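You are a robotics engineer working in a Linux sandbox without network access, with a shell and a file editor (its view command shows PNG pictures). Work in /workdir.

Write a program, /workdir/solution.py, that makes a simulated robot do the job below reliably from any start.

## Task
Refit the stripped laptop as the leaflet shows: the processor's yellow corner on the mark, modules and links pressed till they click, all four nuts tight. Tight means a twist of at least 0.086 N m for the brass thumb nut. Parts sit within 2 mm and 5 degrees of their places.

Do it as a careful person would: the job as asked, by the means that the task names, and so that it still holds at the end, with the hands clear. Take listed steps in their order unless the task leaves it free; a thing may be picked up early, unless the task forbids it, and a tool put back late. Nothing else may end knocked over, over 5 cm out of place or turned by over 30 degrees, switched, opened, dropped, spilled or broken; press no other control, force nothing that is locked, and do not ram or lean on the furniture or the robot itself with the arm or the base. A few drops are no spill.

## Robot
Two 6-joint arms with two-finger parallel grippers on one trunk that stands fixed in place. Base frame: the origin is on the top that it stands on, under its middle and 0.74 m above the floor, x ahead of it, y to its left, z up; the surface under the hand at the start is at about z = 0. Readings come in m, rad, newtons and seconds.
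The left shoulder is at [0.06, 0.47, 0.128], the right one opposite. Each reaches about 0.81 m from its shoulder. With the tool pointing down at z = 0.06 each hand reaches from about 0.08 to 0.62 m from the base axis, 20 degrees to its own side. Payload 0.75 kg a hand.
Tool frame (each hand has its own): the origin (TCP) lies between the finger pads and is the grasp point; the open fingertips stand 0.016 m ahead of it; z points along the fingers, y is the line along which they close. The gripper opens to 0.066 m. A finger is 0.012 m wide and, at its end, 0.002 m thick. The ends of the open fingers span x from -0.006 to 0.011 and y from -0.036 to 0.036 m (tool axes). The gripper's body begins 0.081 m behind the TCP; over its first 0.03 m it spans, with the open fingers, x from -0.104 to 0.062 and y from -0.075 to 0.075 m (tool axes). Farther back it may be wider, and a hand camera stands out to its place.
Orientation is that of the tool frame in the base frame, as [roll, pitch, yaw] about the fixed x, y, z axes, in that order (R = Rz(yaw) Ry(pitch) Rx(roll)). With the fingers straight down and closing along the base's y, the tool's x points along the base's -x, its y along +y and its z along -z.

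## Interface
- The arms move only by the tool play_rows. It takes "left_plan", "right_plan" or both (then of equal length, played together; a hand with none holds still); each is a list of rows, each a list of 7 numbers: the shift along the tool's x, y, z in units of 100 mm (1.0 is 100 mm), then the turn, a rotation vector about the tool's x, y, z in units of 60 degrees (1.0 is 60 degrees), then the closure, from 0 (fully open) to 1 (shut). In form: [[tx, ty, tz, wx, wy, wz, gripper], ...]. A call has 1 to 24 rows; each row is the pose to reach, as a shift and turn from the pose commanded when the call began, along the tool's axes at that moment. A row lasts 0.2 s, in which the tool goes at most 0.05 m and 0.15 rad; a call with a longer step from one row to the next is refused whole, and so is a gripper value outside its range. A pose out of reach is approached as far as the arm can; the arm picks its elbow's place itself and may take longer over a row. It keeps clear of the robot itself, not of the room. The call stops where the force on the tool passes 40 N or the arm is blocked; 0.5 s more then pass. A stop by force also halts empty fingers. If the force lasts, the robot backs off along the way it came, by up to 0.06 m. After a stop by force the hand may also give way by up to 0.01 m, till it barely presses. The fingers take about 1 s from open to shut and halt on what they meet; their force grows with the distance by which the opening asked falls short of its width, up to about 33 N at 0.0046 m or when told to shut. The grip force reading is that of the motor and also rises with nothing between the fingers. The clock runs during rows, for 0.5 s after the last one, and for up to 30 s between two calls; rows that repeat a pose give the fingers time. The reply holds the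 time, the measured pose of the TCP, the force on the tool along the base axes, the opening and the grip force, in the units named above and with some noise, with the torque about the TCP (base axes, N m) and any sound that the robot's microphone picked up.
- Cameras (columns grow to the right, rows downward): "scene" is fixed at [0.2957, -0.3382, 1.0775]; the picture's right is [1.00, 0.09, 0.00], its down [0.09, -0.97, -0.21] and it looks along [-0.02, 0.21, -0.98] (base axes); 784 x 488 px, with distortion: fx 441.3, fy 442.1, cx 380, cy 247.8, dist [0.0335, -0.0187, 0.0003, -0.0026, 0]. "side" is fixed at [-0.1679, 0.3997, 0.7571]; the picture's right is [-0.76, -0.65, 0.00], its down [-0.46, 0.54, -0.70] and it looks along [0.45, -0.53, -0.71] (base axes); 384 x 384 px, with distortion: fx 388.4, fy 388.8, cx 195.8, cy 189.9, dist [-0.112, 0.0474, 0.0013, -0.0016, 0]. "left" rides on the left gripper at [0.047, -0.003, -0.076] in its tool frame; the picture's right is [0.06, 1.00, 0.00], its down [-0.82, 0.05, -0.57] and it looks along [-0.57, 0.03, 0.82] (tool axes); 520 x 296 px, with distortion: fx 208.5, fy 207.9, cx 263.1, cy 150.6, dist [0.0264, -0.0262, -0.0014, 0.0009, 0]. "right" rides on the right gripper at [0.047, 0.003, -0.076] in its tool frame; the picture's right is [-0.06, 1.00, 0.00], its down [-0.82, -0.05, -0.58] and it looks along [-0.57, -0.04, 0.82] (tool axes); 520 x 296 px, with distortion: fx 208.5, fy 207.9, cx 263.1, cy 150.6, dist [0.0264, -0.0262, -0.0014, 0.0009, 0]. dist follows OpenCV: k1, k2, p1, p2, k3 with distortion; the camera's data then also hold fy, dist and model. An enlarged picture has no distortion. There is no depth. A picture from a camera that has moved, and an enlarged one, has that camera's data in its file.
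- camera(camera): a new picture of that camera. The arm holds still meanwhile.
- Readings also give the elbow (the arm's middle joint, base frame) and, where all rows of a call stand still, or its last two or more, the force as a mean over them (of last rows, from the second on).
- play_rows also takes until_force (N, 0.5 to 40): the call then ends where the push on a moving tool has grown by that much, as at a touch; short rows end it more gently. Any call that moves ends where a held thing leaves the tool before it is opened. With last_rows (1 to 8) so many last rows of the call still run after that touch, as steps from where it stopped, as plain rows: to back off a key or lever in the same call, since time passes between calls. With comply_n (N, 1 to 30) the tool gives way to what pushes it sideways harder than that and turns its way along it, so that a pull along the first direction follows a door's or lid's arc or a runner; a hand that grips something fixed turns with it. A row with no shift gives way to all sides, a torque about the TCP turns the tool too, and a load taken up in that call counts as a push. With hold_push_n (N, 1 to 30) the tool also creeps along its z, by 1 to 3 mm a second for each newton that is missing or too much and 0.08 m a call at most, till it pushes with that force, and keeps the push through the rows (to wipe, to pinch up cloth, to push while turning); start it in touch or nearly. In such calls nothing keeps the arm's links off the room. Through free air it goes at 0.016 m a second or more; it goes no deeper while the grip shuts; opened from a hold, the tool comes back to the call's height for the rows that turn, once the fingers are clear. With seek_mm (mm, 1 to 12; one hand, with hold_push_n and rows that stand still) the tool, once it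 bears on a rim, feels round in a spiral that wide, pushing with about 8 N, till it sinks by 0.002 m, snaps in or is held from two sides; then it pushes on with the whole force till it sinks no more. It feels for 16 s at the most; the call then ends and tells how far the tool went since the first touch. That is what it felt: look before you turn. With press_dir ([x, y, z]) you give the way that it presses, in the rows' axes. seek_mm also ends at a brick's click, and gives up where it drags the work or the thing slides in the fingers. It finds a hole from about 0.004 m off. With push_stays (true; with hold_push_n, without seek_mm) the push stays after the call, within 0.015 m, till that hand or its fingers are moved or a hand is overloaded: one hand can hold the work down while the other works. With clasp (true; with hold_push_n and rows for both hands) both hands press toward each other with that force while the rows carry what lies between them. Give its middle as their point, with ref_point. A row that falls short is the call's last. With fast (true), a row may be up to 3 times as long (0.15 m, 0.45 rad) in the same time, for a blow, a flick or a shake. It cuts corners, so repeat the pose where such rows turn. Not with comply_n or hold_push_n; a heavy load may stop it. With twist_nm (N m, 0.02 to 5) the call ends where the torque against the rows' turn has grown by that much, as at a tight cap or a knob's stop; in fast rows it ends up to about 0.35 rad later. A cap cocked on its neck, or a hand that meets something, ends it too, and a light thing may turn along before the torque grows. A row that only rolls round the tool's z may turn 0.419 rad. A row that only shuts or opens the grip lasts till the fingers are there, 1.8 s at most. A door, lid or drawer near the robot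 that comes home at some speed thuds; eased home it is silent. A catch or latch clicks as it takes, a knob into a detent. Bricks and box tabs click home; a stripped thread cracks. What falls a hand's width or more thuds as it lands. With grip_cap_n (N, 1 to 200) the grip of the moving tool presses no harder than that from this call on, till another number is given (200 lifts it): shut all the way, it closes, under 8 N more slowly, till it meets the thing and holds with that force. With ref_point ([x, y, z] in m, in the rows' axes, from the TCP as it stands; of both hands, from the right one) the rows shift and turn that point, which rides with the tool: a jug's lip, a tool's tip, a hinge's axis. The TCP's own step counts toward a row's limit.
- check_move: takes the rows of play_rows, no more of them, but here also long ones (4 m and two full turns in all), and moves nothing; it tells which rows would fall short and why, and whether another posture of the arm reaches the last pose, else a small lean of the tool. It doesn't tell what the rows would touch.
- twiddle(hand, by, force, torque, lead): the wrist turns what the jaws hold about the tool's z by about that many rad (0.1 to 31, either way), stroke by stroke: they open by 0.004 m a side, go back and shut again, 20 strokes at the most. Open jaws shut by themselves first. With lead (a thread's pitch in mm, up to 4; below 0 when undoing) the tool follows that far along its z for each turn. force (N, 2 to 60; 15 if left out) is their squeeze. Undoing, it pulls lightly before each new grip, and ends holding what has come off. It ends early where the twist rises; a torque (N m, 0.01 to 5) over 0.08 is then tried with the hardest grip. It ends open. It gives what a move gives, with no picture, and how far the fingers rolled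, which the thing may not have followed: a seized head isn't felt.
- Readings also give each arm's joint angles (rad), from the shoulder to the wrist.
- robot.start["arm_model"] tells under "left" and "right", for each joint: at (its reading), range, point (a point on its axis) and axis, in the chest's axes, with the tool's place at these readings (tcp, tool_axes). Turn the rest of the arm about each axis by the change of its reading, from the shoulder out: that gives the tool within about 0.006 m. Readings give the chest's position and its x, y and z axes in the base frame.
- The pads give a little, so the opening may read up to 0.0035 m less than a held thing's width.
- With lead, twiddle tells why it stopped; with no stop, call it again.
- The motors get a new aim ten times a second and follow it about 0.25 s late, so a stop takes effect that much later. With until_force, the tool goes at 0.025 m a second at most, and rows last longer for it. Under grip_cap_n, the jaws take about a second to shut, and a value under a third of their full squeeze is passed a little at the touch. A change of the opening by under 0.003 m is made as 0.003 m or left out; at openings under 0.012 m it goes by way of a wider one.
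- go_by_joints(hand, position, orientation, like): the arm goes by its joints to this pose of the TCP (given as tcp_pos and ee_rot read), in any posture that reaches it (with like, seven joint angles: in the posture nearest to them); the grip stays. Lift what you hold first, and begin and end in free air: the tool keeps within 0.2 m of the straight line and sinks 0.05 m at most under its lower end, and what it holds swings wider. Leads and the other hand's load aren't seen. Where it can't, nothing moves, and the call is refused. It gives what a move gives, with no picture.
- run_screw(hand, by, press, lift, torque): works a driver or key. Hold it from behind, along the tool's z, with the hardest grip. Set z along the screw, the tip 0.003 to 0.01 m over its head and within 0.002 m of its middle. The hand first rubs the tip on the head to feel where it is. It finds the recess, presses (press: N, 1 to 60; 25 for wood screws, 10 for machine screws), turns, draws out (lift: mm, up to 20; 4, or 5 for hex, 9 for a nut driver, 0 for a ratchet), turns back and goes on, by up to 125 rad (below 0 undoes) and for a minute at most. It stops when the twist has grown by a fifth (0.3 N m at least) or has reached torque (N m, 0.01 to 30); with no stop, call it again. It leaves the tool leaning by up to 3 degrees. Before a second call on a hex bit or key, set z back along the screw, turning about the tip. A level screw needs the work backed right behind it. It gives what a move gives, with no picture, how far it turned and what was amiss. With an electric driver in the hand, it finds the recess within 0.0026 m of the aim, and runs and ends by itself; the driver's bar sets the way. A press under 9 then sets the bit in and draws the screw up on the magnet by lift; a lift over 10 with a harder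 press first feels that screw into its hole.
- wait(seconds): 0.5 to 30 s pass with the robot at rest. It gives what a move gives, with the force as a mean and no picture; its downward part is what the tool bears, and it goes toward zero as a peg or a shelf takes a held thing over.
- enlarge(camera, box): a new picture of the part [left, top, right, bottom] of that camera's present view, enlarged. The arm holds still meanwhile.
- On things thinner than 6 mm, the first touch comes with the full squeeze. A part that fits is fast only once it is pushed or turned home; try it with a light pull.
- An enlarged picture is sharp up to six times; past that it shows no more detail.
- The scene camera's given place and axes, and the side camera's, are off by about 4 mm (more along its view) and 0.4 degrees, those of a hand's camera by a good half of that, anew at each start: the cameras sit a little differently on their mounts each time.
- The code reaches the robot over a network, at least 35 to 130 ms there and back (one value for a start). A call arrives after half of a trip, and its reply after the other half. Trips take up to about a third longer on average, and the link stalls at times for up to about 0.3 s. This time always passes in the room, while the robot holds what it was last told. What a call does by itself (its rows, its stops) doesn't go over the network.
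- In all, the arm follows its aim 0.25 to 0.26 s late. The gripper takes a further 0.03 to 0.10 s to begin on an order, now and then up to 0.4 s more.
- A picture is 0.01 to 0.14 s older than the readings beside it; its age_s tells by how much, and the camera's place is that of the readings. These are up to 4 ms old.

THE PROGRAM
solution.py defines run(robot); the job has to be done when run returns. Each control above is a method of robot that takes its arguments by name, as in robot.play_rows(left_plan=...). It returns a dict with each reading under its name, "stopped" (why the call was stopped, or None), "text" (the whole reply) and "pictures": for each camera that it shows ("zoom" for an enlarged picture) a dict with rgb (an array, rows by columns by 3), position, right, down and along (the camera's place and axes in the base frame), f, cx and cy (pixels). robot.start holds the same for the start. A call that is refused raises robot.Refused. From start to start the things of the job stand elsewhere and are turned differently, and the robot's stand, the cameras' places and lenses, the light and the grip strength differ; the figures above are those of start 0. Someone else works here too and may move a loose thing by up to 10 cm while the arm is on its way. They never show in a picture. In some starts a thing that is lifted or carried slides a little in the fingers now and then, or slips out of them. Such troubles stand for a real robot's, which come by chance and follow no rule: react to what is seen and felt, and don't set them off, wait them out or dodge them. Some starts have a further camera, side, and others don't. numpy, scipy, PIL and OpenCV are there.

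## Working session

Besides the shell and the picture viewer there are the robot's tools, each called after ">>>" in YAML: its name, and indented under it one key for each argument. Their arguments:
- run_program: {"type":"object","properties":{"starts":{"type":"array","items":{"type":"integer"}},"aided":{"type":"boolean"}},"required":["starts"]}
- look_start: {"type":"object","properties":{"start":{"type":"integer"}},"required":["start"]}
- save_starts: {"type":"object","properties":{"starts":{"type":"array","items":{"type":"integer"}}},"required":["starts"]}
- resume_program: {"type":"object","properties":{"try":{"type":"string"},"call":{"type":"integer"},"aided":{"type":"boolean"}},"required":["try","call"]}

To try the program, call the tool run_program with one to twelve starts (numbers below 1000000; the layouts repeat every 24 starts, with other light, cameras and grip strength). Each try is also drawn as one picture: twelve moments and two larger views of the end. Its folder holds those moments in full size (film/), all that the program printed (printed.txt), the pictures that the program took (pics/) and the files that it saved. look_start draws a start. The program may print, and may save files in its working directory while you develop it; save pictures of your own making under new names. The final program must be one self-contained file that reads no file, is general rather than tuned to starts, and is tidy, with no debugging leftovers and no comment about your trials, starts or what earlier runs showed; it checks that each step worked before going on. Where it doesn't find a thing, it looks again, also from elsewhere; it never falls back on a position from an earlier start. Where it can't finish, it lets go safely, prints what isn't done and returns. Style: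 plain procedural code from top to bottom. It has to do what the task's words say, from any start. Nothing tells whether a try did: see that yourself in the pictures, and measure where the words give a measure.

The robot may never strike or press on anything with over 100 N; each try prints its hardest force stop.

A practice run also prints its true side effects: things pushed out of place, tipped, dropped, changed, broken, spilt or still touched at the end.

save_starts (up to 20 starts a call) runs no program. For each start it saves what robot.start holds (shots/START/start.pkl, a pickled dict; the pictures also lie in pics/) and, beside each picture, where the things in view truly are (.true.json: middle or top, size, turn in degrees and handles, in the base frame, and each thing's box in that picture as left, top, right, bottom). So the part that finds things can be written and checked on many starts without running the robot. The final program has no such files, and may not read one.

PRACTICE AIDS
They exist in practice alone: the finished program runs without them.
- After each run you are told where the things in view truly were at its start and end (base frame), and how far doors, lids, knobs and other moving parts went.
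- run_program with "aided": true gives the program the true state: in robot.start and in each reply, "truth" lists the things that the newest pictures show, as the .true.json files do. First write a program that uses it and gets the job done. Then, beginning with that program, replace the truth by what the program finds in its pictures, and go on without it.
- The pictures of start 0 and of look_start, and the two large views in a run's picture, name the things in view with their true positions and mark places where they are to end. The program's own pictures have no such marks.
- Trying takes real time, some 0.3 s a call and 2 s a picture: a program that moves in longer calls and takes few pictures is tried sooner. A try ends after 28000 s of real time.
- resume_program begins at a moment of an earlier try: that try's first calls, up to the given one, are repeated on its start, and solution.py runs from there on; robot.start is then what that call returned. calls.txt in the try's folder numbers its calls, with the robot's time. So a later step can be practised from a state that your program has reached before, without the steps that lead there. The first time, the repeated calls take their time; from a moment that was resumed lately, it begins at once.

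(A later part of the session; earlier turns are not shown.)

```bash
cd /workdir && cat src/c_arm.py src/d_seeing.py
```

```text
# ------------------------------------------------------------------ the arms

HANDS = ("left", "right")
UPPER_ARM, FOREARM, HAND, WIDEST = (0.0595, 0, 0.3), 0.3, 0.1998, 0.066
DOWN, TIP = pose(turn=np.diag([-1.0, 1.0, -1.0])), pose([0, 0, 0.016])
STIFFNESS = np.array([43, 265, 227, 10, 37, 10.0])
# What may be amiss in an arm's readings: its six joints' zeros, its camera's mount, its stand and its fingers' seat.
ARM_DOUBT = np.r_[0.012, 0.02, 0.02, [0.05] * 3, [3 * MM] * 3, [0.005] * 3, [6 * MM] * 2, 2 * MM, 0.002, 0.002, 0.008,
                  1.2 * MM, 0.6 * MM, 0.5 * MM]
ARM_DRIFT = np.r_[[0.0003] * 3, [0.0006] * 3, [0] * 6, 0.25 * MM, 0.25 * MM, 0.1 * MM, 0, 0, 0.0005, 0, 0, 0]
NUDGE = np.r_[[0] * 12, 7 * MM, 7 * MM, 0, 0, 0, 0.02, 0, 0, 0]
VIEW_DOUBT = np.r_[0.12 * MM, 0.12 * MM, 0.35 * MM, 0.003, 0.003, 0.001]


def about(axis, angle):
    return pose(turn=np.eye(3)[axis] * angle)


def raised(place, height):
    return pose([0, 0, height]) @ place


def tool_at(arm, q):
    elbow = pose(arm["shoulder"]) @ about(2, q[0]) @ about(1, q[1]) @ pose(UPPER_ARM) @ about(1, q[2])
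    return elbow @ pose([0, 0, FOREARM], [0, 0, q[3]]) @ about(1, q[4]) @ pose([0, 0, HAND], [0, 0, q[5]])


def joints_at(arm, tool):
    """The joint angles, elbow up, for a pose of the tool; the arm is stretched toward a pose out of reach."""
    wrist = tool[:3, 3] - HAND * tool[:3, 2] - arm["shoulder"]
    upper, kink = norm(UPPER_ARM), np.arctan2(UPPER_ARM[0], UPPER_ARM[2])
    bend = np.arccos(np.clip((wrist @ wrist - upper ** 2 - FOREARM ** 2) / (2 * upper * FOREARM), -1, 1))
    waist = np.arctan2(wrist[1], wrist[0])
    lift = np.arctan2(norm(wrist[:2]), wrist[2]) - np.arctan2(FOREARM * np.sin(bend), upper + FOREARM * np.cos(bend))
    rest = (about(2, waist) @ about(1, lift + bend))[:3, :3].T @ tool[:3, :3]
    return np.array([waist, lift - kink, bend + kink, np.arctan2(rest[1, 2], rest[0, 2]),
                     np.arccos(np.clip(rest[2, 2], -1, 1)), np.arctan2(rest[2, 1], -rest[2, 0])])


def true_tool(arm, q=None, errors=None):
    """Where the tool truly is at these readings of the joints."""
    errors = arm["errors"] if errors is None else errors
    return pose(errors[12:15], errors[15:18]) @ tool_at(arm, (arm["q"] if q is None else q) + errors[:6]) @ pose(errors[18:])


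def mount(arm, errors):
    return pose(errors[6:9], errors[9:12]) @ arm["eye"]


def readings_for(arm, tool):
    """The readings of the joints at which the tool truly has this pose."""
    errors = arm["errors"]
    return joints_at(arm, inverse(pose(errors[12:15], errors[15:18])) @ tool @ pose(-errors[18:])) - errors[:6]


def read_tool(reply, hand):
    return pose(reply[hand + "_tcp_pos"], Rotation.from_euler("xyz", reply[hand + "_ee_rot"]).as_matrix())


def new_arm(start, hand):
    arm = {"hand": hand, "side": 1 if hand == "left" else -1, "closure": 0.0, "held": None, "busy": True,
           "lead": np.zeros(6), "adrift": False,
           "shoulder": np.add(start["chest position"], start["arm_model"][hand]["point"][1]),
           "eye": inverse(read_tool(start, hand)) @ as_view(start["pictures"][hand])["pose"],
           "lens": as_view(start["pictures"][hand]), "errors": np.r_[[0] * 18, 1.4 * MM, 0, 0], "doubt": np.diag(ARM_DOUBT ** 2)}
    take_readings(arm, start)
    return arm


def take_readings(arm, reply):
    hand = arm["hand"]
    arm["q"] = joints_at(arm, read_tool(reply, hand))
    arm["opening"] = reply[hand + "_opening"]
    arm["force"] = np.array(reply.get(hand + "_mean force", reply[hand + "_force"]))
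    arm["twist"] = reply[hand + "_moment"][2]


def friction_leads(arm, q):
    """By how much each joint's command leads the joint while it turns backward, and forward."""
    tool = tool_at(arm, q)
    wrist, tip = [norm(carry(tool, [0, 0, -back])[:2] - arm["shoulder"][:2]) for back in (HAND, 0)]
    sag = np.array([0, 2 - 47 * wrist, -8.5, 0, 1 - 69 * (tip - wrist), 0])
    friction = np.array([2.6, 29 * wrist, 7, 3, 4, 3])
    return 0.001 * (sag - friction), 0.001 * (sag + friction)


def leads_toward(arm, start, goal, lead):
    """The leads for going from start to goal: by their friction for the joints that turn, else as they are."""
    backward, forward = friction_leads(arm, goal)
    return np.where(np.abs(goal - start) > 0.004, np.where(goal > start, forward, backward), lead)


def levers(arm):
    """How the fingertips shift and turn, in the base's axes, with each joint."""
    tool = true_tool(arm)
    steps = [gap(tool @ TIP, true_tool(arm, arm["q"] + step) @ TIP) for step in 1e-4 * np.eye(6)]
    return np.kron(np.eye(2), tool[:3, :3]) @ np.transpose(steps) / 1e-4


def row_between(start, goal, closure):
    return [*(gap(start, goal) / np.repeat([0.1, np.pi / 3], 3)).tolist(), closure]


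def play(cell, arm, aims, **options):
    """Play rows through the given commands (joint angles). Returns why they were stopped, or None."""
    way = [arm["q"] + arm["lead"]]
    for aim in aims:
        step = gap(tool_at(arm, way[-1]), tool_at(arm, aim))
        rows = max(norm(step[:3]) / 0.048, norm(step[3:]) / 0.146)
        way += list(np.linspace(way[-1], aim, int(1.4 * rows) + 2 if rows > 1 else 2)[1:])
    for first in range(1, len(way), 24):
        chunk, commanded = way[first:first + 24], tool_at(arm, way[first - 1])
        rows = [row_between(commanded, tool_at(arm, aim), arm["closure"]) for aim in chunk]
        reply = cell["robot"].play_rows(**{arm["hand"] + "_plan": rows}, **options)
        take_readings(arm, reply)
        cell["heard"] += [reply["heard"]] if "heard" in reply else []
        short = [key for key in reply if "out of reach" in key]
        arm["lead"] = chunk[-1] - arm["q"]
        if "left the tool" in str(reply["stopped"]):
            arm["held"] = None
        if reply["stopped"] or short:
            arm.update(lead=np.mean(friction_leads(arm, arm["q"]), axis=0), adrift=True)
            return reply["stopped"] or short[0]
    return None


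def way_between(arm, start, goal):
    """Joint angles along a way on which the tool swings round the shoulder at an even radius and height."""
    ends = [tool_at(arm, q) for q in (start, goal)]
    first, last = [(end[0, 3] - arm["shoulder"][0]) + 1j * (end[1, 3] - arm["shoulder"][1]) for end in ends]
    count = int(max(norm(ends[1][:3, 3] - ends[0][:3, 3]) / 0.006, np.abs(goal - start).max() / 0.025)) + 1
    way = []
    for share in np.arange(1, count) / count:
        tool = tool_at(arm, start + share * (goal - start))
        spot = (abs(first) + share * (abs(last) - abs(first))) * np.exp(1j * (np.angle(first) + share * np.angle(last / first)))
        tool[:3, 3] = [*(arm["shoulder"][:2] + [spot.real, spot.imag]), (1 - share) * ends[0][2, 3] + share * ends[1][2, 3]]
        way.append(joints_at(arm, tool))
    return way + [goal]


def move(cell, arm, *tools, pace=0.045):
    """Move the tool through true poses, at most pace a row, with each joint's command ahead of it by its friction."""
    way = [arm["q"]]
    for tool in tools:
        way += way_between(arm, way[-1], readings_for(arm, tool))
    lead, anchor, aims, pending = arm["lead"], arm["q"], [], None
    last = tool_at(arm, anchor + lead)
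    for q in way[1:]:
        lead, anchor = leads_toward(arm, anchor, q, lead), np.where(np.abs(q - anchor) > 0.004, q, anchor)
        step = gap(last, tool_at(arm, q + lead))
        if pending is not None and (norm(step[:3]) > pace or norm(step[3:]) > 0.14):
            aims.append(pending)
            last = tool_at(arm, pending)
        pending = q + lead
    return play(cell, arm, aims + [pending])


def miss(arm, target):
    """How far the fingertips are from where target has them."""
    return (true_tool(arm) @ TIP - target @ TIP)[:3, 3]


def steer(cell, arm, target, aside):
    """Come straight down to target in even steps, learning from each how far the commands must lead.

    Comes again from above till the fingertips end within aside of their line. Returns whether they do."""
    for attempt, slack in enumerate(aside * np.array([1, 1, 1.3, 2])):
        off = miss(arm, target)
        on_line = readings_for(arm, raised(target, off[2]))
        if norm(off[:2]) > 2.5 * MM or off[2] < 7 * MM or np.abs(on_line - arm["q"]).max() > 0.012:
            move(cell, arm, raised(target, max(off[2], 11 * MM)), pace=0.01)
        top, forces = max(miss(arm, target)[2], 0), []
        if not attempt:
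            arm["bias"] = leads_toward(arm, readings_for(arm, raised(target, top)), readings_for(arm, target), arm["lead"])
        arm["unloaded"], heights = 2.0, np.linspace(top, 0, int(top / 0.003) + 2)[1:]
        for step, height in enumerate([*heights, 0, 0, 0]):
            if step >= len(heights) and miss(arm, target)[2] < 2 * MM:
                break
            if play(cell, arm, [readings_for(arm, raised(target, height)) + arm["bias"]]) or arm["force"][2] > 9:
                return False
            arm["bias"] = arm["bias"] + max(0.45, 1 / (step + 1.5)) * (arm["lead"] - arm["bias"])
            forces.append(arm["force"][2])
        arm["unloaded"] = max(np.median(forces), 1.5)
        if norm(miss(arm, target)[:2]) < slack:
            return True
    return False


def lower(cell, arm, target, beyond):
    """Go on down from where steer has led, till something bears the hand or it is by beyond under target."""
    height = (true_tool(arm, arm["q"] + arm["lead"] - arm["bias"]) @ TIP - target @ TIP)[2, 3]
    for _ in range(14):
        way_left = miss(arm, target)[2] + beyond
        height -= min(way_left, 2.5 * MM)
        if (way_left < 0.8 * MM or arm["force"][2] > arm["unloaded"] + 3.5
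                or play(cell, arm, [readings_for(arm, raised(target, height)) + arm["bias"]])):
            break


def push(cell, arm, force):
    """Push straight down by so many newtons more, on something that the hand already touches."""
    return play(cell, arm, [arm["q"] + arm["lead"] - share * force * levers(arm)[2] / STIFFNESS for share in (0.5, 1)])


def relax(cell, arm):
    """Take all push off the hand, where it is."""
    return play(cell, arm, [arm["q"] + np.mean(friction_leads(arm, arm["q"]), axis=0)] * 2)


def set_opening(cell, arm, opening):
    arm["closure"] = float(np.clip((WIDEST - opening) / WIDEST, 0, 1))
    return play(cell, arm, [arm["q"] + arm["lead"]] * 3)


# ------------------------------------------------------------------ looking

SURE, LIKELY = 0.6, 0.35


def enlarged(cell, camera, lens, points=None):
    """A new picture without distortion: the camera's whole view, or the part of it that holds these points."""
    size = np.array(lens["rgb"].shape[1::-1])
    spots = np.array([[0, 0], size]) if points is None else np.clip(project(lens, points), 0, size)
    half = size / 2 * np.clip((np.ptp(spots, axis=0) / size).max(), 1 / 6, 1)
    middle = np.clip((spots.min(axis=0) + spots.max(axis=0)) / 2, half, size - half)
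    frame = np.r_[middle - half, middle + half].round().astype(int).tolist()
    return as_view(cell["robot"].enlarge(camera=camera, box=frame)["pictures"]["zoom"])


def camera_at(arm, q, errors):
    return true_tool(arm, q, errors) @ mount(arm, errors)


def look(cell, arm, points=None):
    """A picture of the hand's camera, with its true pose and with what the fingers hide."""
    view = enlarged(cell, arm["hand"], dict(arm["lens"], pose=camera_at(arm, arm["q"], arm["errors"])), points)
    view["q"] = joints_at(arm, view["pose"] @ inverse(arm["eye"]))
    view["pose"] = camera_at(arm, view["q"], arm["errors"])
    view["blind"] = [carry(inverse(mount(arm, arm["errors"])), (bulk + [0, arm["opening"] / 2, 0]) * [1, side, 1])
                     for bulk in FINGER_BULK for side in (-1, 1)]
    return view


def corners(model, place, margin=0.0):
    low, high = model["low"] - margin, model["high"] + margin
    return carry(place, [(x, y, z) for x in (low[0], high[0]) for y in (low[1], high[1]) for z in (low[2], high[2])])


def cropped(view, points):
    size = np.array(view["rgb"].shape[1::-1])
    spots = project(view, points)
    first = np.clip(spots.min(axis=0), 0, size - 24).astype(int)
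    last = np.clip(spots.max(axis=0), first + 24, size).astype(int)
    return dict(view, rgb=view["rgb"][first[1]:last[1], first[0]:last[0]], centre=view["centre"] - first)


def learn(arm, view, model, place=None, covers=()):
    """Fit a model whose place is known (the tool's, if none is given), and lay what differs to the arm's errors.

    A fit well off the expected place counts only where it is clearly better: then the laptop has been nudged."""
    def seen(errors):
        return inverse(camera_at(arm, view["q"], errors)) @ (true_tool(arm, view["q"], errors) if place is None else place)

    def attempt(guess, search, nudge):
        unsure = arm["doubt"] + np.diag(ARM_DRIFT ** 2 + (nudge * NUDGE) ** 2)
        doubt = slope @ unsure @ slope.T + lever @ np.diag(VIEW_DOUBT ** 2) @ lever.T
        found, share, knowledge = fit([view], model, guess, doubt, search, covers, prior)
        return found, share - 0.07 * bool(nudge), 0.2 * knowledge, unsure, doubt

    expected = seen(arm["errors"])
    slope = np.transpose([gap(expected, seen(arm["errors"] + step)) for step in 1e-5 * np.eye(len(ARM_DOUBT))]) / 1e-5
    view["pose"] = camera_at(arm, view["q"], arm["errors"])
    prior = view["pose"] @ expected
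    tip = inverse(prior) @ true_tool(arm, view["q"]) @ TIP
    lever = np.transpose([gap(np.eye(4), tip @ pose(step[:3], step[3:]) @ inverse(tip)) for step in 1e-5 * np.eye(6)]) / 1e-5
    spread = np.sqrt(np.trace((slope @ arm["doubt"] @ slope.T)[:2, :2]))
    best = attempt(prior, np.clip(4 * spread, 0.002, 0.016), 0)
    for shift in sorted(((u, v, 0) for u in range(-2, 3) for v in range(-2, 3)), key=norm)[:21]:
        if best[1] < 0.5:
            best = max(best, attempt(prior @ pose(0.014 * np.array(shift)), 0.012, 3), key=by_score)
    sideways = [(2.7 * MM, 0, 0), (-2.7 * MM, 0, 0), (0, 2.7 * MM, 0), (0, -2.7 * MM, 0)]
    best = max([best] + [attempt(best[0] @ pose(shift), 0.002, 1) for shift in sideways], key=by_score)
    found, share, knowledge, unsure, doubt = best
    if share < 0.4:
        return False
    gain = unsure @ slope.T
    arm["errors"] = arm["errors"] + gain @ np.linalg.solve(doubt, gap(prior, found))
    unsure = unsure - gain @ knowledge @ np.linalg.solve(np.eye(6) + doubt @ knowledge, gain.T)
    arm["doubt"] = (unsure + unsure.T) / 2
    view["pose"] = camera_at(arm, view["q"], arm["errors"])
    return True


def discord(view, model, place, covers):
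    """How unlike the model's colours are those that the view shows on its upper faces."""
    faces = paint(view, model, place)
    faces[hidden_pixels(view, covers)] = -1
    kernel = np.ones((3, 3), np.uint8)
    faces[cv2.erode(faces, kernel) != cv2.dilate(faces, kernel)] = -1
    offs, weights = [], []
    for face, area in zip(*np.unique(faces[(faces >= 0) & (faces % 2 == 0)], return_counts=True)):
        off = tints(np.median(view["rgb"][faces == face], axis=0)) - tints(model["colours"][face])
        offs.append(off * [0.6, 0.6, 0.2] if model["shiny"][face] else off)
        weights.append(area ** 0.25)
    if not offs:
        return 1.0
    offs = np.array(offs)
    offs[:, 2] -= np.clip(np.average(offs[:, 2], weights=weights), -0.2, 0.2)
    return float(np.average(np.minimum(np.linalg.norm(offs, axis=1), 1), weights=weights))


def match(views, model, guess, doubt, search, covers=(), prior=None):
    """The fitted pose, and a score that is near 1 where edges and colours suit."""
    views = [cropped(view, corners(model, guess, 1.5 * search + 5 * MM)) for view in views]
    place, share, _ = fit(views, model, guess, doubt, search, covers, prior)
    return place, share - 0.7 * discord(views[-1], model, place, covers)


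def by_score(found):
    return found[1]


def levelled(place):
    return pose(place[:3, 3], [0, 0, heading(place)])


def recognise(views, kind, guess, search, covers=()):
    """The likeliest pose near guess of a thing that may lie aslant, or turned so that it looks much the same."""
    def attempt(place, reach, tilt):
        found, score = match(views, kind["model"], place, [reach, reach, 0.006, tilt, tilt, 0.15], reach, covers)
        return found, score - 0.4 * tilt

    def turned(place, tilt):
        return [attempt(place @ pose(kind["pivot"], [0, 0, turn]) @ pose(-kind["pivot"]), 0.003, tilt) for turn in kind["alike"]]

    flat = attempt(levelled(guess), search, 0.005)
    best = max([flat] + turned(flat[0], 0.005), key=by_score)
    if kind["toppled"]:
        return best
    middle = (kind["model"]["low"] + kind["model"]["high"]) / 2
    tilts = [(0, 0)] + [(0.22, 0), (-0.22, 0), (0, 0.22), (0, -0.22)] * int(best[1] < SURE)
    aslant = max([attempt(guess, search, 0.15)]
                 + [attempt(best[0] @ pose(middle, [a, b, 0]) @ pose(-middle), search, 0.15) for a, b in tilts], key=by_score)
    return best if best[1] > aslant[1] else max([aslant] + turned(aslant[0], 0.15), key=by_score)


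def sightings(view, kind, around, reach, count):
    """Where within reach of a point the view seems to show things of this kind, with a score for each."""
    model, places = kind["model"], []
    turns = np.arange(0, 1 if kind["round"] else 360, 10) * DEG
    span = norm(model["high"] - model["low"])
    for rough, _ in likely_places(view, model, pose(around), reach, turns[::2], 2 * count + 4, 14 + 90 * span):
        nearby = cropped(view, corners(model, rough, 0.7 * span))
        places += likely_places(nearby, model, pose(rough[:3, 3]), 0.15 * span, turns, 1, 45)
    return [recognise([view], kind, place, 0.005) for place, _ in sorted(places, key=by_score)[::-1][:count]]


def overview(cell):
    """The scene camera's picture of the work place, put together from enlarged pieces."""
    lens, times = cell["scene"], 3
    size = np.array(lens["rgb"].shape[1::-1])
    whole = dict(lens, f=lens["f"] * times, centre=(lens["centre"] + 0.5) * times - 0.5,
                 rgb=np.zeros((*size[::-1] * times, 3), np.float32))
    area = np.stack(np.meshgrid(np.linspace(-0.53, 0.53, 40), np.linspace(-0.3, 0.33, 30), [0.0]), axis=-1)
    spots = np.clip(project(lens, carry(cell["laptop"], area.reshape(-1, 3))), 0, size - 1)
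    step = size / times - 12
    first = spots.min(axis=0)
    for piece in np.unique((spots - first) // step, axis=0):
        corner = np.clip(first + piece * step - 6, 0, size - size / times)
        frame = np.r_[corner, corner + size / times].astype(int).tolist()
        view = as_view(cell["robot"].enlarge(camera="scene", box=frame)["pictures"]["zoom"])
        scale = whole["f"] / view["f"]
        cv2.warpAffine(view["rgb"], np.c_[scale * np.eye(2), whole["centre"] - scale * view["centre"]],
                       tuple(size * times), whole["rgb"], cv2.INTER_LINEAR, cv2.BORDER_TRANSPARENT)
    return whole
```

```bash
cd /workdir && cat src/e_planning.py src/f_finding.py
```

```text
# ------------------------------------------------------------------ choosing how to hold things and where to go

LEANS = np.radians([0, 10, -10, 20, -20, 28, -28, 35, -35])
SAFE_HEIGHT, PARKS = 0.052, (0.02, -0.17)


def relief(cell, without=None):
    """The height in mm of all that is known to lie about, on a millimetre grid round the laptop."""
    standing = [(cell["mat"], cell["laptop"]), (cell["bench"], cell["laptop"])] + cell["rests"]
    standing += [(thing["kind"]["model"], thing["pose"]) for thing in cell["loose"] if thing is not without]
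    tops = []
    for model, place in standing:
        points = carry(inverse(cell["laptop"]) @ place, model["walls"][:, 0]) / MM
        tops += [points[first:last] for first, last in model["runs"]]
    heights = np.zeros((1500, 1500), np.uint8)
    for top in sorted(tops, key=lambda top: top[:, 2].max()):
        fill(heights, top[None, :, :2] + 750, round(top[:, 2].max()))
    return cv2.dilate(heights, np.ones((3, 3), np.uint8))


def clearance(cell, heights, points):
    """How far the points are above what lies under them."""
    points = carry(inverse(cell["laptop"]), points)
    column, row = np.clip(points[:, :2] / MM + 750.5, 0, 1499).astype(int).T
    return points[:, 2] - heights[row, column] * MM


def both_fingers(tool, opening):
    right = FINGERTIP + [0, opening / 2, 0]
    return carry(tool, np.r_[right, right * [1, -1, 1]])


def room_behind(cell, points):
    """How far the points are from the leaflet, which leans back behind the mat, and from the walls round the table."""
    u, v, z = carry(inverse(cell["laptop"]), points).T
    leaflet = np.maximum(0.87 * (0.218 + 0.57 * z - v), np.maximum(np.abs(u) - 0.255, z - 0.28))
    return min(leaflet.min(), 0.41 - v.max(), 0.62 - u.max())


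def strain(cell, arm, tool):
    """How awkward a pose is for the arm: 0 at ease, and infinite where it cannot or must not go."""
    q, body = readings_for(arm, tool), carry(tool, GRIPPER_BODY)
    margins = np.array([(q[2] - 0.62) / 0.45, (3.0 - q[2]) / 0.2, (1.17 - q[1]) / 0.08,
                        (76 * DEG + arm["side"] * q[0]) / (7 * DEG), (2.3 - abs(q[3])) / 0.8,
                        (q[4] - 0.35) / 0.4, (2.15 - q[4]) / 0.12, (2.9 - abs(q[5])) / 0.5,
                        (norm(tool[:2, 3] - arm["shoulder"][:2]) - 0.115) / 0.09,
                        (np.linalg.norm(body[:, :2], axis=1).min() - 0.04) / 0.04,
                        (room_behind(cell, body) - 0.008) / 0.02])
    return np.inf if margins.min() < 0 else float((np.maximum(1 - margins, 0) ** 2).sum())


def hold_for(pinch, flip, lean):
    """The tool's pose in the part's frame. A leaning finger has its lowest corner near the point of the grip."""
    u, v, tip, _, along_u, _ = pinch
    slant = np.clip(lean / (20 * DEG), -1, 1)
    tip += (5.1 - 4.1 * abs(slant)) * abs(np.sin(lean))
    facing = pose(np.array([u, v, tip]) * MM, [0, 0, flip + along_u * np.pi / 2])
    return facing @ DOWN @ about(1, lean) @ pose(np.array([4.1 * slant - 2.4, 0, -16]) * MM)


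def roomiest(cell, heights, tool, width, spares):
    """The widest of the openings that lets the fingertips in as low as any, and how far they are from touching."""
    openings = [min(width + spare * MM, WIDEST) for spare in spares]
    rooms = [min(clearance(cell, heights, both_fingers(tool, (each + width) / 2)).min(),
                 clearance(cell, heights, both_fingers(tool, each)).min(), 0.002) for each in openings]
    best = int(np.argmax(np.array(rooms) > max(rooms) - 0.3 * MM))
    return openings[best], rooms[best]


def cost_at(cell, arm, heights, place, hold, width):
    """What speaks against having the part at place in this hold, with the opening that suits there."""
    tool = place @ hold
    cost = strain(cell, arm, tool) + strain(cell, arm, raised(tool, 0.03))
    if cost == np.inf or clearance(cell, heights, carry(tool, GRIPPER_BODY[:-1])).min() < 0.008:
        return np.inf, WIDEST, 0.0
    opening, room = roomiest(cell, heights, tool, width, (16, 11, 7))
    return cost + 40 * max(0.0, width + 0.011 - opening), opening, room


def ways_to_take(cell, thing, place, heights):
    """Every hold in which a hand can take the thing from this place, the easiest first."""
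    kind, ways = thing["kind"], []
    flips = np.arange(0, 360, 15 if kind["round"] else 180) * DEG
    for arm in cell["arms"]:
        for rank, pinch in enumerate(kind["grips"]):
            for lean in LEANS:
                for flip in flips:
                    hold, width = hold_for(pinch, flip, lean), pinch[5] * MM
                    cost, opening, room = cost_at(cell, arm, heights, place, hold, width)
                    if cost < np.inf:
                        lift = np.clip(1.2 * MM - room, 0, (pinch[3] - pinch[2]) * MM)
                        cost += 0.3 * rank + 2 * lean ** 2 - 0.3 * lean + 150 * lift + 1000 * max(0.0, -room - lift)
                        ways.append({"arm": arm, "hold": raised(hold, lift), "width": width, "opening": opening,
                                     "lean": lean, "cost": cost + 0.15 * np.abs(readings_for(arm, place @ hold) - arm["q"]).max()})
    return sorted(ways, key=lambda way: way["cost"])


def best_goal(cell, way, goals, heights):
    """Of the (pose, cost) goals, the one that is best reached in this hold: its whole cost and its pose."""
    best = np.inf, None
    for goal, extra in goals:
        if extra < best[0]:
            cost, _, room = cost_at(cell, way["arm"], heights, goal, way["hold"], way["width"])
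            cost += extra + 1500 * max(0.0, -room - 1.5 * MM)
            best = (cost, goal) if cost < best[0] else best
    return best


def best_way(cell, thing, place, goals, heights, upright=False, checked=False):
    """The easiest way to bring the thing from place to one of the goals in one hold, or None."""
    best = {"cost": np.inf}
    ways = [way for way in ways_to_take(cell, thing, place, heights) if not upright or way["lean"] == 0]
    for way in ways[:40]:
        if way["cost"] < best["cost"]:
            cost, goal = best_goal(cell, way, goals, heights)
            if way["cost"] + cost < best["cost"] and (not checked or can_reach(cell, way["arm"], place @ way["hold"])):
                best = dict(way, cost=way["cost"] + cost, goal=goal)
    return best if best["cost"] < np.inf else None


def can_reach(cell, arm, tool):
    """Ask the robot whether the arm gets to this pose without meeting its own body."""
    way = [tool_at(arm, arm["q"])]
    for stage in (raised(tool, 0.06), tool):
        q = way_between(arm, joints_at(arm, way[-1]), readings_for(arm, stage))
        way += [tool_at(arm, q[k]) for k in np.linspace(0, len(q) - 1, 6).astype(int)[1:]]
    rows = [row_between(tool_at(arm, arm["q"] + arm["lead"]), each, arm["closure"]) for each in way[1:]]
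    answer = cell["robot"].check_move(**{arm["hand"] + "_plan": rows})
    short = "".join(str(why) for key, why in answer.items() if "fall short" in key)
    return not ("robot's body" in short and str(len(rows)) in short.split("(")[0])


def spun(kind, place):
    """The poses that are as good as place: for a round thing, any turn of it."""
    return [place @ about(2, turn) for turn in np.arange(0, 360, 20 if kind["round"] else 360) * DEG]


def landings(cell, thing, heights):
    """Places in the battery's bay, or on the battery once that is in, where the thing can be set down for a new hold."""
    kind, places = thing["kind"], []
    for u in (0, -35, 35, -65, 65):
        for turn in np.arange(0, 1 if kind["round"] and not thing.get("upside down") else 360, 45) * DEG:
            place = cell["laptop"] @ pose([u * MM, -70 * MM, 0], [0, 0, turn])
            under = -clearance(cell, heights, carry(place, kind["model"]["points"] * [1.3, 1.15, 0]))
            if np.ptp(under) < 0.5 * MM:
                places.append(raised(place, under.max()))
    return places


def head_of(cell, thing):
    """Where a nut's head points. One that is found on its side is taken to have tipped off the mat's nearest edge."""
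    if not thing["kind"]["toppled"]:
        return -thing["pose"][:3, 2]
    on_mat = gap(cell["laptop"], thing["pose"])[:3] - (cell["mat"]["high"] + cell["mat"]["low"]) / 2
    outward = cell["laptop"][:3, :2] @ (on_mat / (cell["mat"]["high"] - cell["mat"]["low"]))[:2] ** 5
    return thing["pose"][:3, 0] * np.copysign(1, thing["pose"][:3, 0] @ thing.get("head", outward))


def plan_tipping(cell, thing, heights):
    """How to tip a nut by leaning the hand: from its head onto its side, or from its side onto its foot.

    Where there is no room for the latter, the nut is first carried off and laid with its head away from the robot."""
    place, best = thing["pose"], {"cost": np.inf}
    head, spots = place[:3, :3].T @ head_of(cell, thing), landings(cell, thing, heights)
    middle, tips = (7.5 * MM, [(60 * DEG, True), (0, False)]) if thing["kind"]["toppled"] else (4.5 * MM, [(70 * DEG, False)])
    for way in ways_to_take(cell, thing, place, heights):
        for angle, stands in tips:
            tipped = pose([0, 0, 8.6 * MM], -np.sign(way["lean"]) * angle * way["hold"][:3, 1]) @ pose([0, 0, -middle])
            if way["cost"] > best["cost"] or abs(way["lean"]) < 0.45 * angle or (stands and tipped[2, :3] @ head < 0):
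                continue
            goals = [(spot @ tipped, 0.0 if stands else 7 - 3 * (spot @ tipped)[0, :3] @ head) for spot in spots]
            cost, goal = best_goal(cell, way, goals, heights)
            if way["cost"] + cost < best["cost"] and can_reach(cell, way["arm"], place @ way["hold"]):
                lying = goal[:3, :3] @ head
                after = {"kind": cell["kinds"]["nut" if stands else "toppled nut"], "head": lying,
                         "pose": pose((goal @ inverse(tipped))[:3, 3], [0, 0, np.arctan2(lying[1], lying[0])])}
                best = dict(way, cost=way["cost"] + cost, goal=goal, final=False, after=after)
    return best if best["cost"] < np.inf else None


def plan(cell, thing, seat):
    """How to take the thing: straight to its seat where one hold serves for both, else to a landing on the way."""
    kind, heights = thing["kind"], relief(cell, thing)
    if kind["toppled"] or thing.get("upside down"):
        return plan_tipping(cell, thing, heights)
    seats = [(each, 0.0) for each in spun(kind, seat)]
    direct = best_way(cell, thing, thing["pose"], seats, heights, kind["round"], True)
    if direct and direct["cost"] < 3.5:
        return dict(direct, final=True)
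    stages = []
    for place in landings(cell, thing, heights):
        onward = best_way(cell, thing, place, seats, heights, kind["round"])
        if onward:
            stages += [(each, onward["cost"] + 2.5) for each in spun(kind, place)]
    relay = best_way(cell, thing, thing["pose"], sorted(stages, key=by_score), heights, False, True)
    if direct and (not relay or direct["cost"] < relay["cost"]):
        return dict(direct, final=True)
    return relay and dict(relay, final=False)


def outline_of(arm, tool):
    """Points of the gripper and of what it holds."""
    held = [corners(arm["held"]["kind"]["model"], tool @ inverse(arm["hold"]))] if arm["held"] else []
    return np.vstack([carry(tool, GRIPPER_BODY), both_fingers(tool, arm["opening"])] + held)


def travel(cell, arm, tool):
    """Go to a pose over everything on the table, low, and clear of the leaflet. The other arm makes room."""
    for other in cell["arms"]:
        if other["adrift"] if other is arm else other["busy"]:
            park(cell, other)
    arm["busy"] = True
    here = true_tool(arm)
    if norm(gap(here, tool)[:3]) < 0.045 and norm((tool - here)[:2, 3]) < 0.022 and norm(gap(here, tool)[3:]) < 0.3:
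        return move(cell, arm, tool, pace=0.015)
    routes = []
    for radius in (1.0, 0.44, 0.36):
        stops = [raised(end, max(0.0, SAFE_HEIGHT - outline_of(arm, end)[:, 2].min())) for end in (here, tool)]
        for k, end in enumerate(stops[:]):
            out = np.r_[end[:2, 3] - arm["shoulder"][:2], 0]
            stops.insert(k + 1, pose(-out * max(0.0, 1 - radius / norm(out))) @ end)
        joints = [readings_for(arm, stop) for stop in stops]
        passed = [outline_of(arm, true_tool(arm, q)) for a, b in zip(joints, joints[1:]) for q in way_between(arm, a, b)[::3]]
        extra = max(0.0, SAFE_HEIGHT - np.vstack(passed)[:, 2].min())
        routes.append(([raised(stop, extra) for stop in stops], min(room_behind(cell, np.vstack(passed)), 0.015)))
        if routes[-1][1] >= 0.015:
            break
    stops = max(routes, key=by_score)[0]
    return move(cell, arm, *stops) or move(cell, arm, tool, pace=0.015)


def park(cell, arm, outward=PARKS[0]):
    """Put the arm aside, out of the scene camera's and the other arm's way, with its command set to its readings."""
    place = pose(arm["shoulder"] + [0.17, arm["side"] * outward, 0.12], [0, 0, np.arctan2(arm["side"] * outward, 0.17)])
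    here = true_tool(arm)
    move(cell, arm, raised(here, max(0.0, 0.1 - here[2, 3])), place @ DOWN)
    arm["busy"] = outward < 0
    here = tool_at(arm, arm["q"])
    with suppress(cell["robot"].Refused):
        take_readings(arm, cell["robot"].go_by_joints(hand=arm["hand"], position=here[:3, 3].tolist(),
                                                     orientation=Rotation.from_matrix(here[:3, :3]).as_euler("xyz").tolist()))
        arm.update(lead=np.zeros(6), adrift=False)


# ------------------------------------------------------------------ finding the laptop and the parts

SCENE_DOUBT = [0.02, 0.02, 0.008, 0.003, 0.003, 0.05]


def find_laptop(cell):
    """Find the laptop with the scene camera. Returns the overview, or None."""
    view, rest = enlarged(cell, "scene", cell["scene"]), pose([0.3, 0, 0], [0, 0, -np.pi / 2])
    guesses = likely_places(view, cell["bench"], rest, (0.15, 0.3), np.arange(-20, 21, 4) * DEG, 4, 110)
    found = [match([view], cell["bench"], guess, SCENE_DOUBT, 0.012) for guess, _ in guesses]
    cell["laptop"] = max(found, key=by_score, default=[rest])[0]
    whole = overview(cell)
    place, score = match([whole], cell["bench"], cell["laptop"], SCENE_DOUBT, 0.004)
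    cell["laptop"] = pose([*place[:2, 3], 0], [0, 0, heading(place)])
    return whole if score > 0.25 else None


def survey_table(cell, view):
    """Set the scene camera's pose right by the laptop, and look for the missing parts in its overview."""
    place, score = max((match([view], cell["bench"], cell["laptop"], SCENE_DOUBT, reach) for reach in (0.004, 0.012)), key=by_score)
    if score > 0.25:
        cell["scene"]["pose"] = view["pose"] = cell["laptop"] @ inverse(place) @ view["pose"]
    survey(cell, view, carry(cell["laptop"], [0, 0.015, 0.009]), (0.32, 0.53))


def calibrate(cell, arm):
    """Learn the arm's errors from its fingertips and from views of the laptop in unlike postures."""
    views = []
    for u, v, turn, lean in [(150, 0, 1.5, 0), (100, -60, 1.5, 0), (40, -60, -0.75, 0.4), (150, -60, -0.75, 0.4),
                             (150, 60, -1.5, 0.4), (150, 60, -2.3, -0.35)]:
        spot = carry(cell["laptop"], [-u * MM * arm["side"], v * MM, 0.1])
        inward = np.arctan2(*(arm["shoulder"] - spot)[1::-1])
        tool = pose(spot, [0, 0, inward + turn * arm["side"]]) @ DOWN @ about(1, lean)
        if strain(cell, arm, tool) < np.inf and not travel(cell, arm, tool):
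            if not views:
                tips = dict(look(cell, arm, both_fingers(true_tool(arm), arm["opening"] + 0.02)), blind=[])
                learn(arm, tips, fingertips(arm["opening"]))
            views.append(look(cell, arm))
            learn(arm, views[-1], cell["bench"], cell["laptop"])
    if len(views) < 3:
        return False
    arm["doubt"] = np.diag(ARM_DOUBT ** 2)
    learn(arm, tips, fingertips(arm["opening"]))
    return sum(learn(arm, view, cell["bench"], cell["laptop"]) for view in views) > 2


def overlap(one, other):
    """Whether two sightings are of the same thing: the middle of one lies on the other."""
    for a, b in ((one, other), (other, one)):
        model = a["kind"]["model"]
        spot = (inverse(a["pose"]) @ b["pose"])[:2, 3]
        if (spot > 0.9 * model["low"][:2]).all() and (spot < 0.9 * model["high"][:2]).all():
            return True
    return False


def missing(cell, name):
    return len(cell["kinds"][name]["seats"]) > sum(thing["kind"]["name"] == name for thing in cell["loose"] + cell["fitted"])


def lookalike(cell, view, thing):
    """Whether a sighting is a picture on the leaflet or, for a nut, some known thing that is coloured like brass."""
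    place, eye = thing["pose"][:3, 3], view["pose"][:3, 3]
    if room_behind(cell, np.linspace(place, eye, 100)) < -0.005:
        return True
    if thing["kind"]["name"] != "nut":
        return False
    patch = cropped(view, corners(thing["kind"]["model"], thing["pose"]))
    known = [(cell["bench"], cell["laptop"])] + [(other["kind"]["model"], other["pose"]) for other in cell["loose"]]
    return any(np.mean(model["colours"][paint(patch, model, at)] @ [1, 0, -1] > 60) > 0.12 for model, at in known)


def survey(cell, view, around, reach):
    """Add to the known loose things those that are still missing and that the view shows within reach of a point."""
    candidates = []
    for kind in cell["kinds"].values():
        if missing(cell, kind["name"]):
            for place, score in sightings(view, kind, around, reach, 12 if kind["name"] == "nut" else 4):
                candidates.append(({"kind": kind, "pose": place}, score))
    for thing, score in sorted(candidates, key=lambda each: (each[0]["kind"]["round"] + 2 * each[0]["kind"]["toppled"], -each[1])):
        name = thing["kind"]["name"]
        known = cell["loose"] + [other for other in cell["mirages"] if other["kind"]["name"] == name]
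        known += [other for other in cell["fitted"] if other["kind"]["name"].split()[-1] == name.split()[-1]]
        if score > LIKELY and missing(cell, name) and not any(overlap(thing, other) for other in known):
            cell["loose"] += [] if lookalike(cell, view, thing) else [thing]


def nearest(cell, name, seat):
    things = [thing for thing in cell["loose"] if thing["kind"]["name"] == name]
    return min(things, key=lambda thing: norm(gap(thing["pose"], seat)[:3]), default=None)


def search(cell, name, seat):
    """A loose thing of this name: one that is known, else one that the scene camera or a hand's camera finds."""
    for outward in PARKS:
        if nearest(cell, name, seat) is None:
            for arm in cell["arms"]:
                park(cell, arm, outward)
            survey_table(cell, overview(cell))
    for arm in cell["arms"]:
        for swing, radius in [(swing, radius) for radius in (0.3, 0.48) for swing in (-1.2, -0.75, -0.3, 0.15)]:
            turn = pose(arm["shoulder"] * [1, 1, 0], [0, 0, swing * arm["side"]])
            tool = turn @ pose([radius, 0, 0.16], [0, 0, np.pi]) @ DOWN
            if nearest(cell, name, seat) is None and strain(cell, arm, tool) < np.inf:
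                travel(cell, arm, tool)
                set_opening(cell, arm, WIDEST)
                survey(cell, look(cell, arm), carry(turn, [radius, 0, 0.009]), 0.22)
    if nearest(cell, name, seat) is None:
        cell["mirages"] = []
    return nearest(cell, name, seat)


def forget(cell, thing):
    cell["loose"] = [other for other in cell["loose"] if other is not thing]
```

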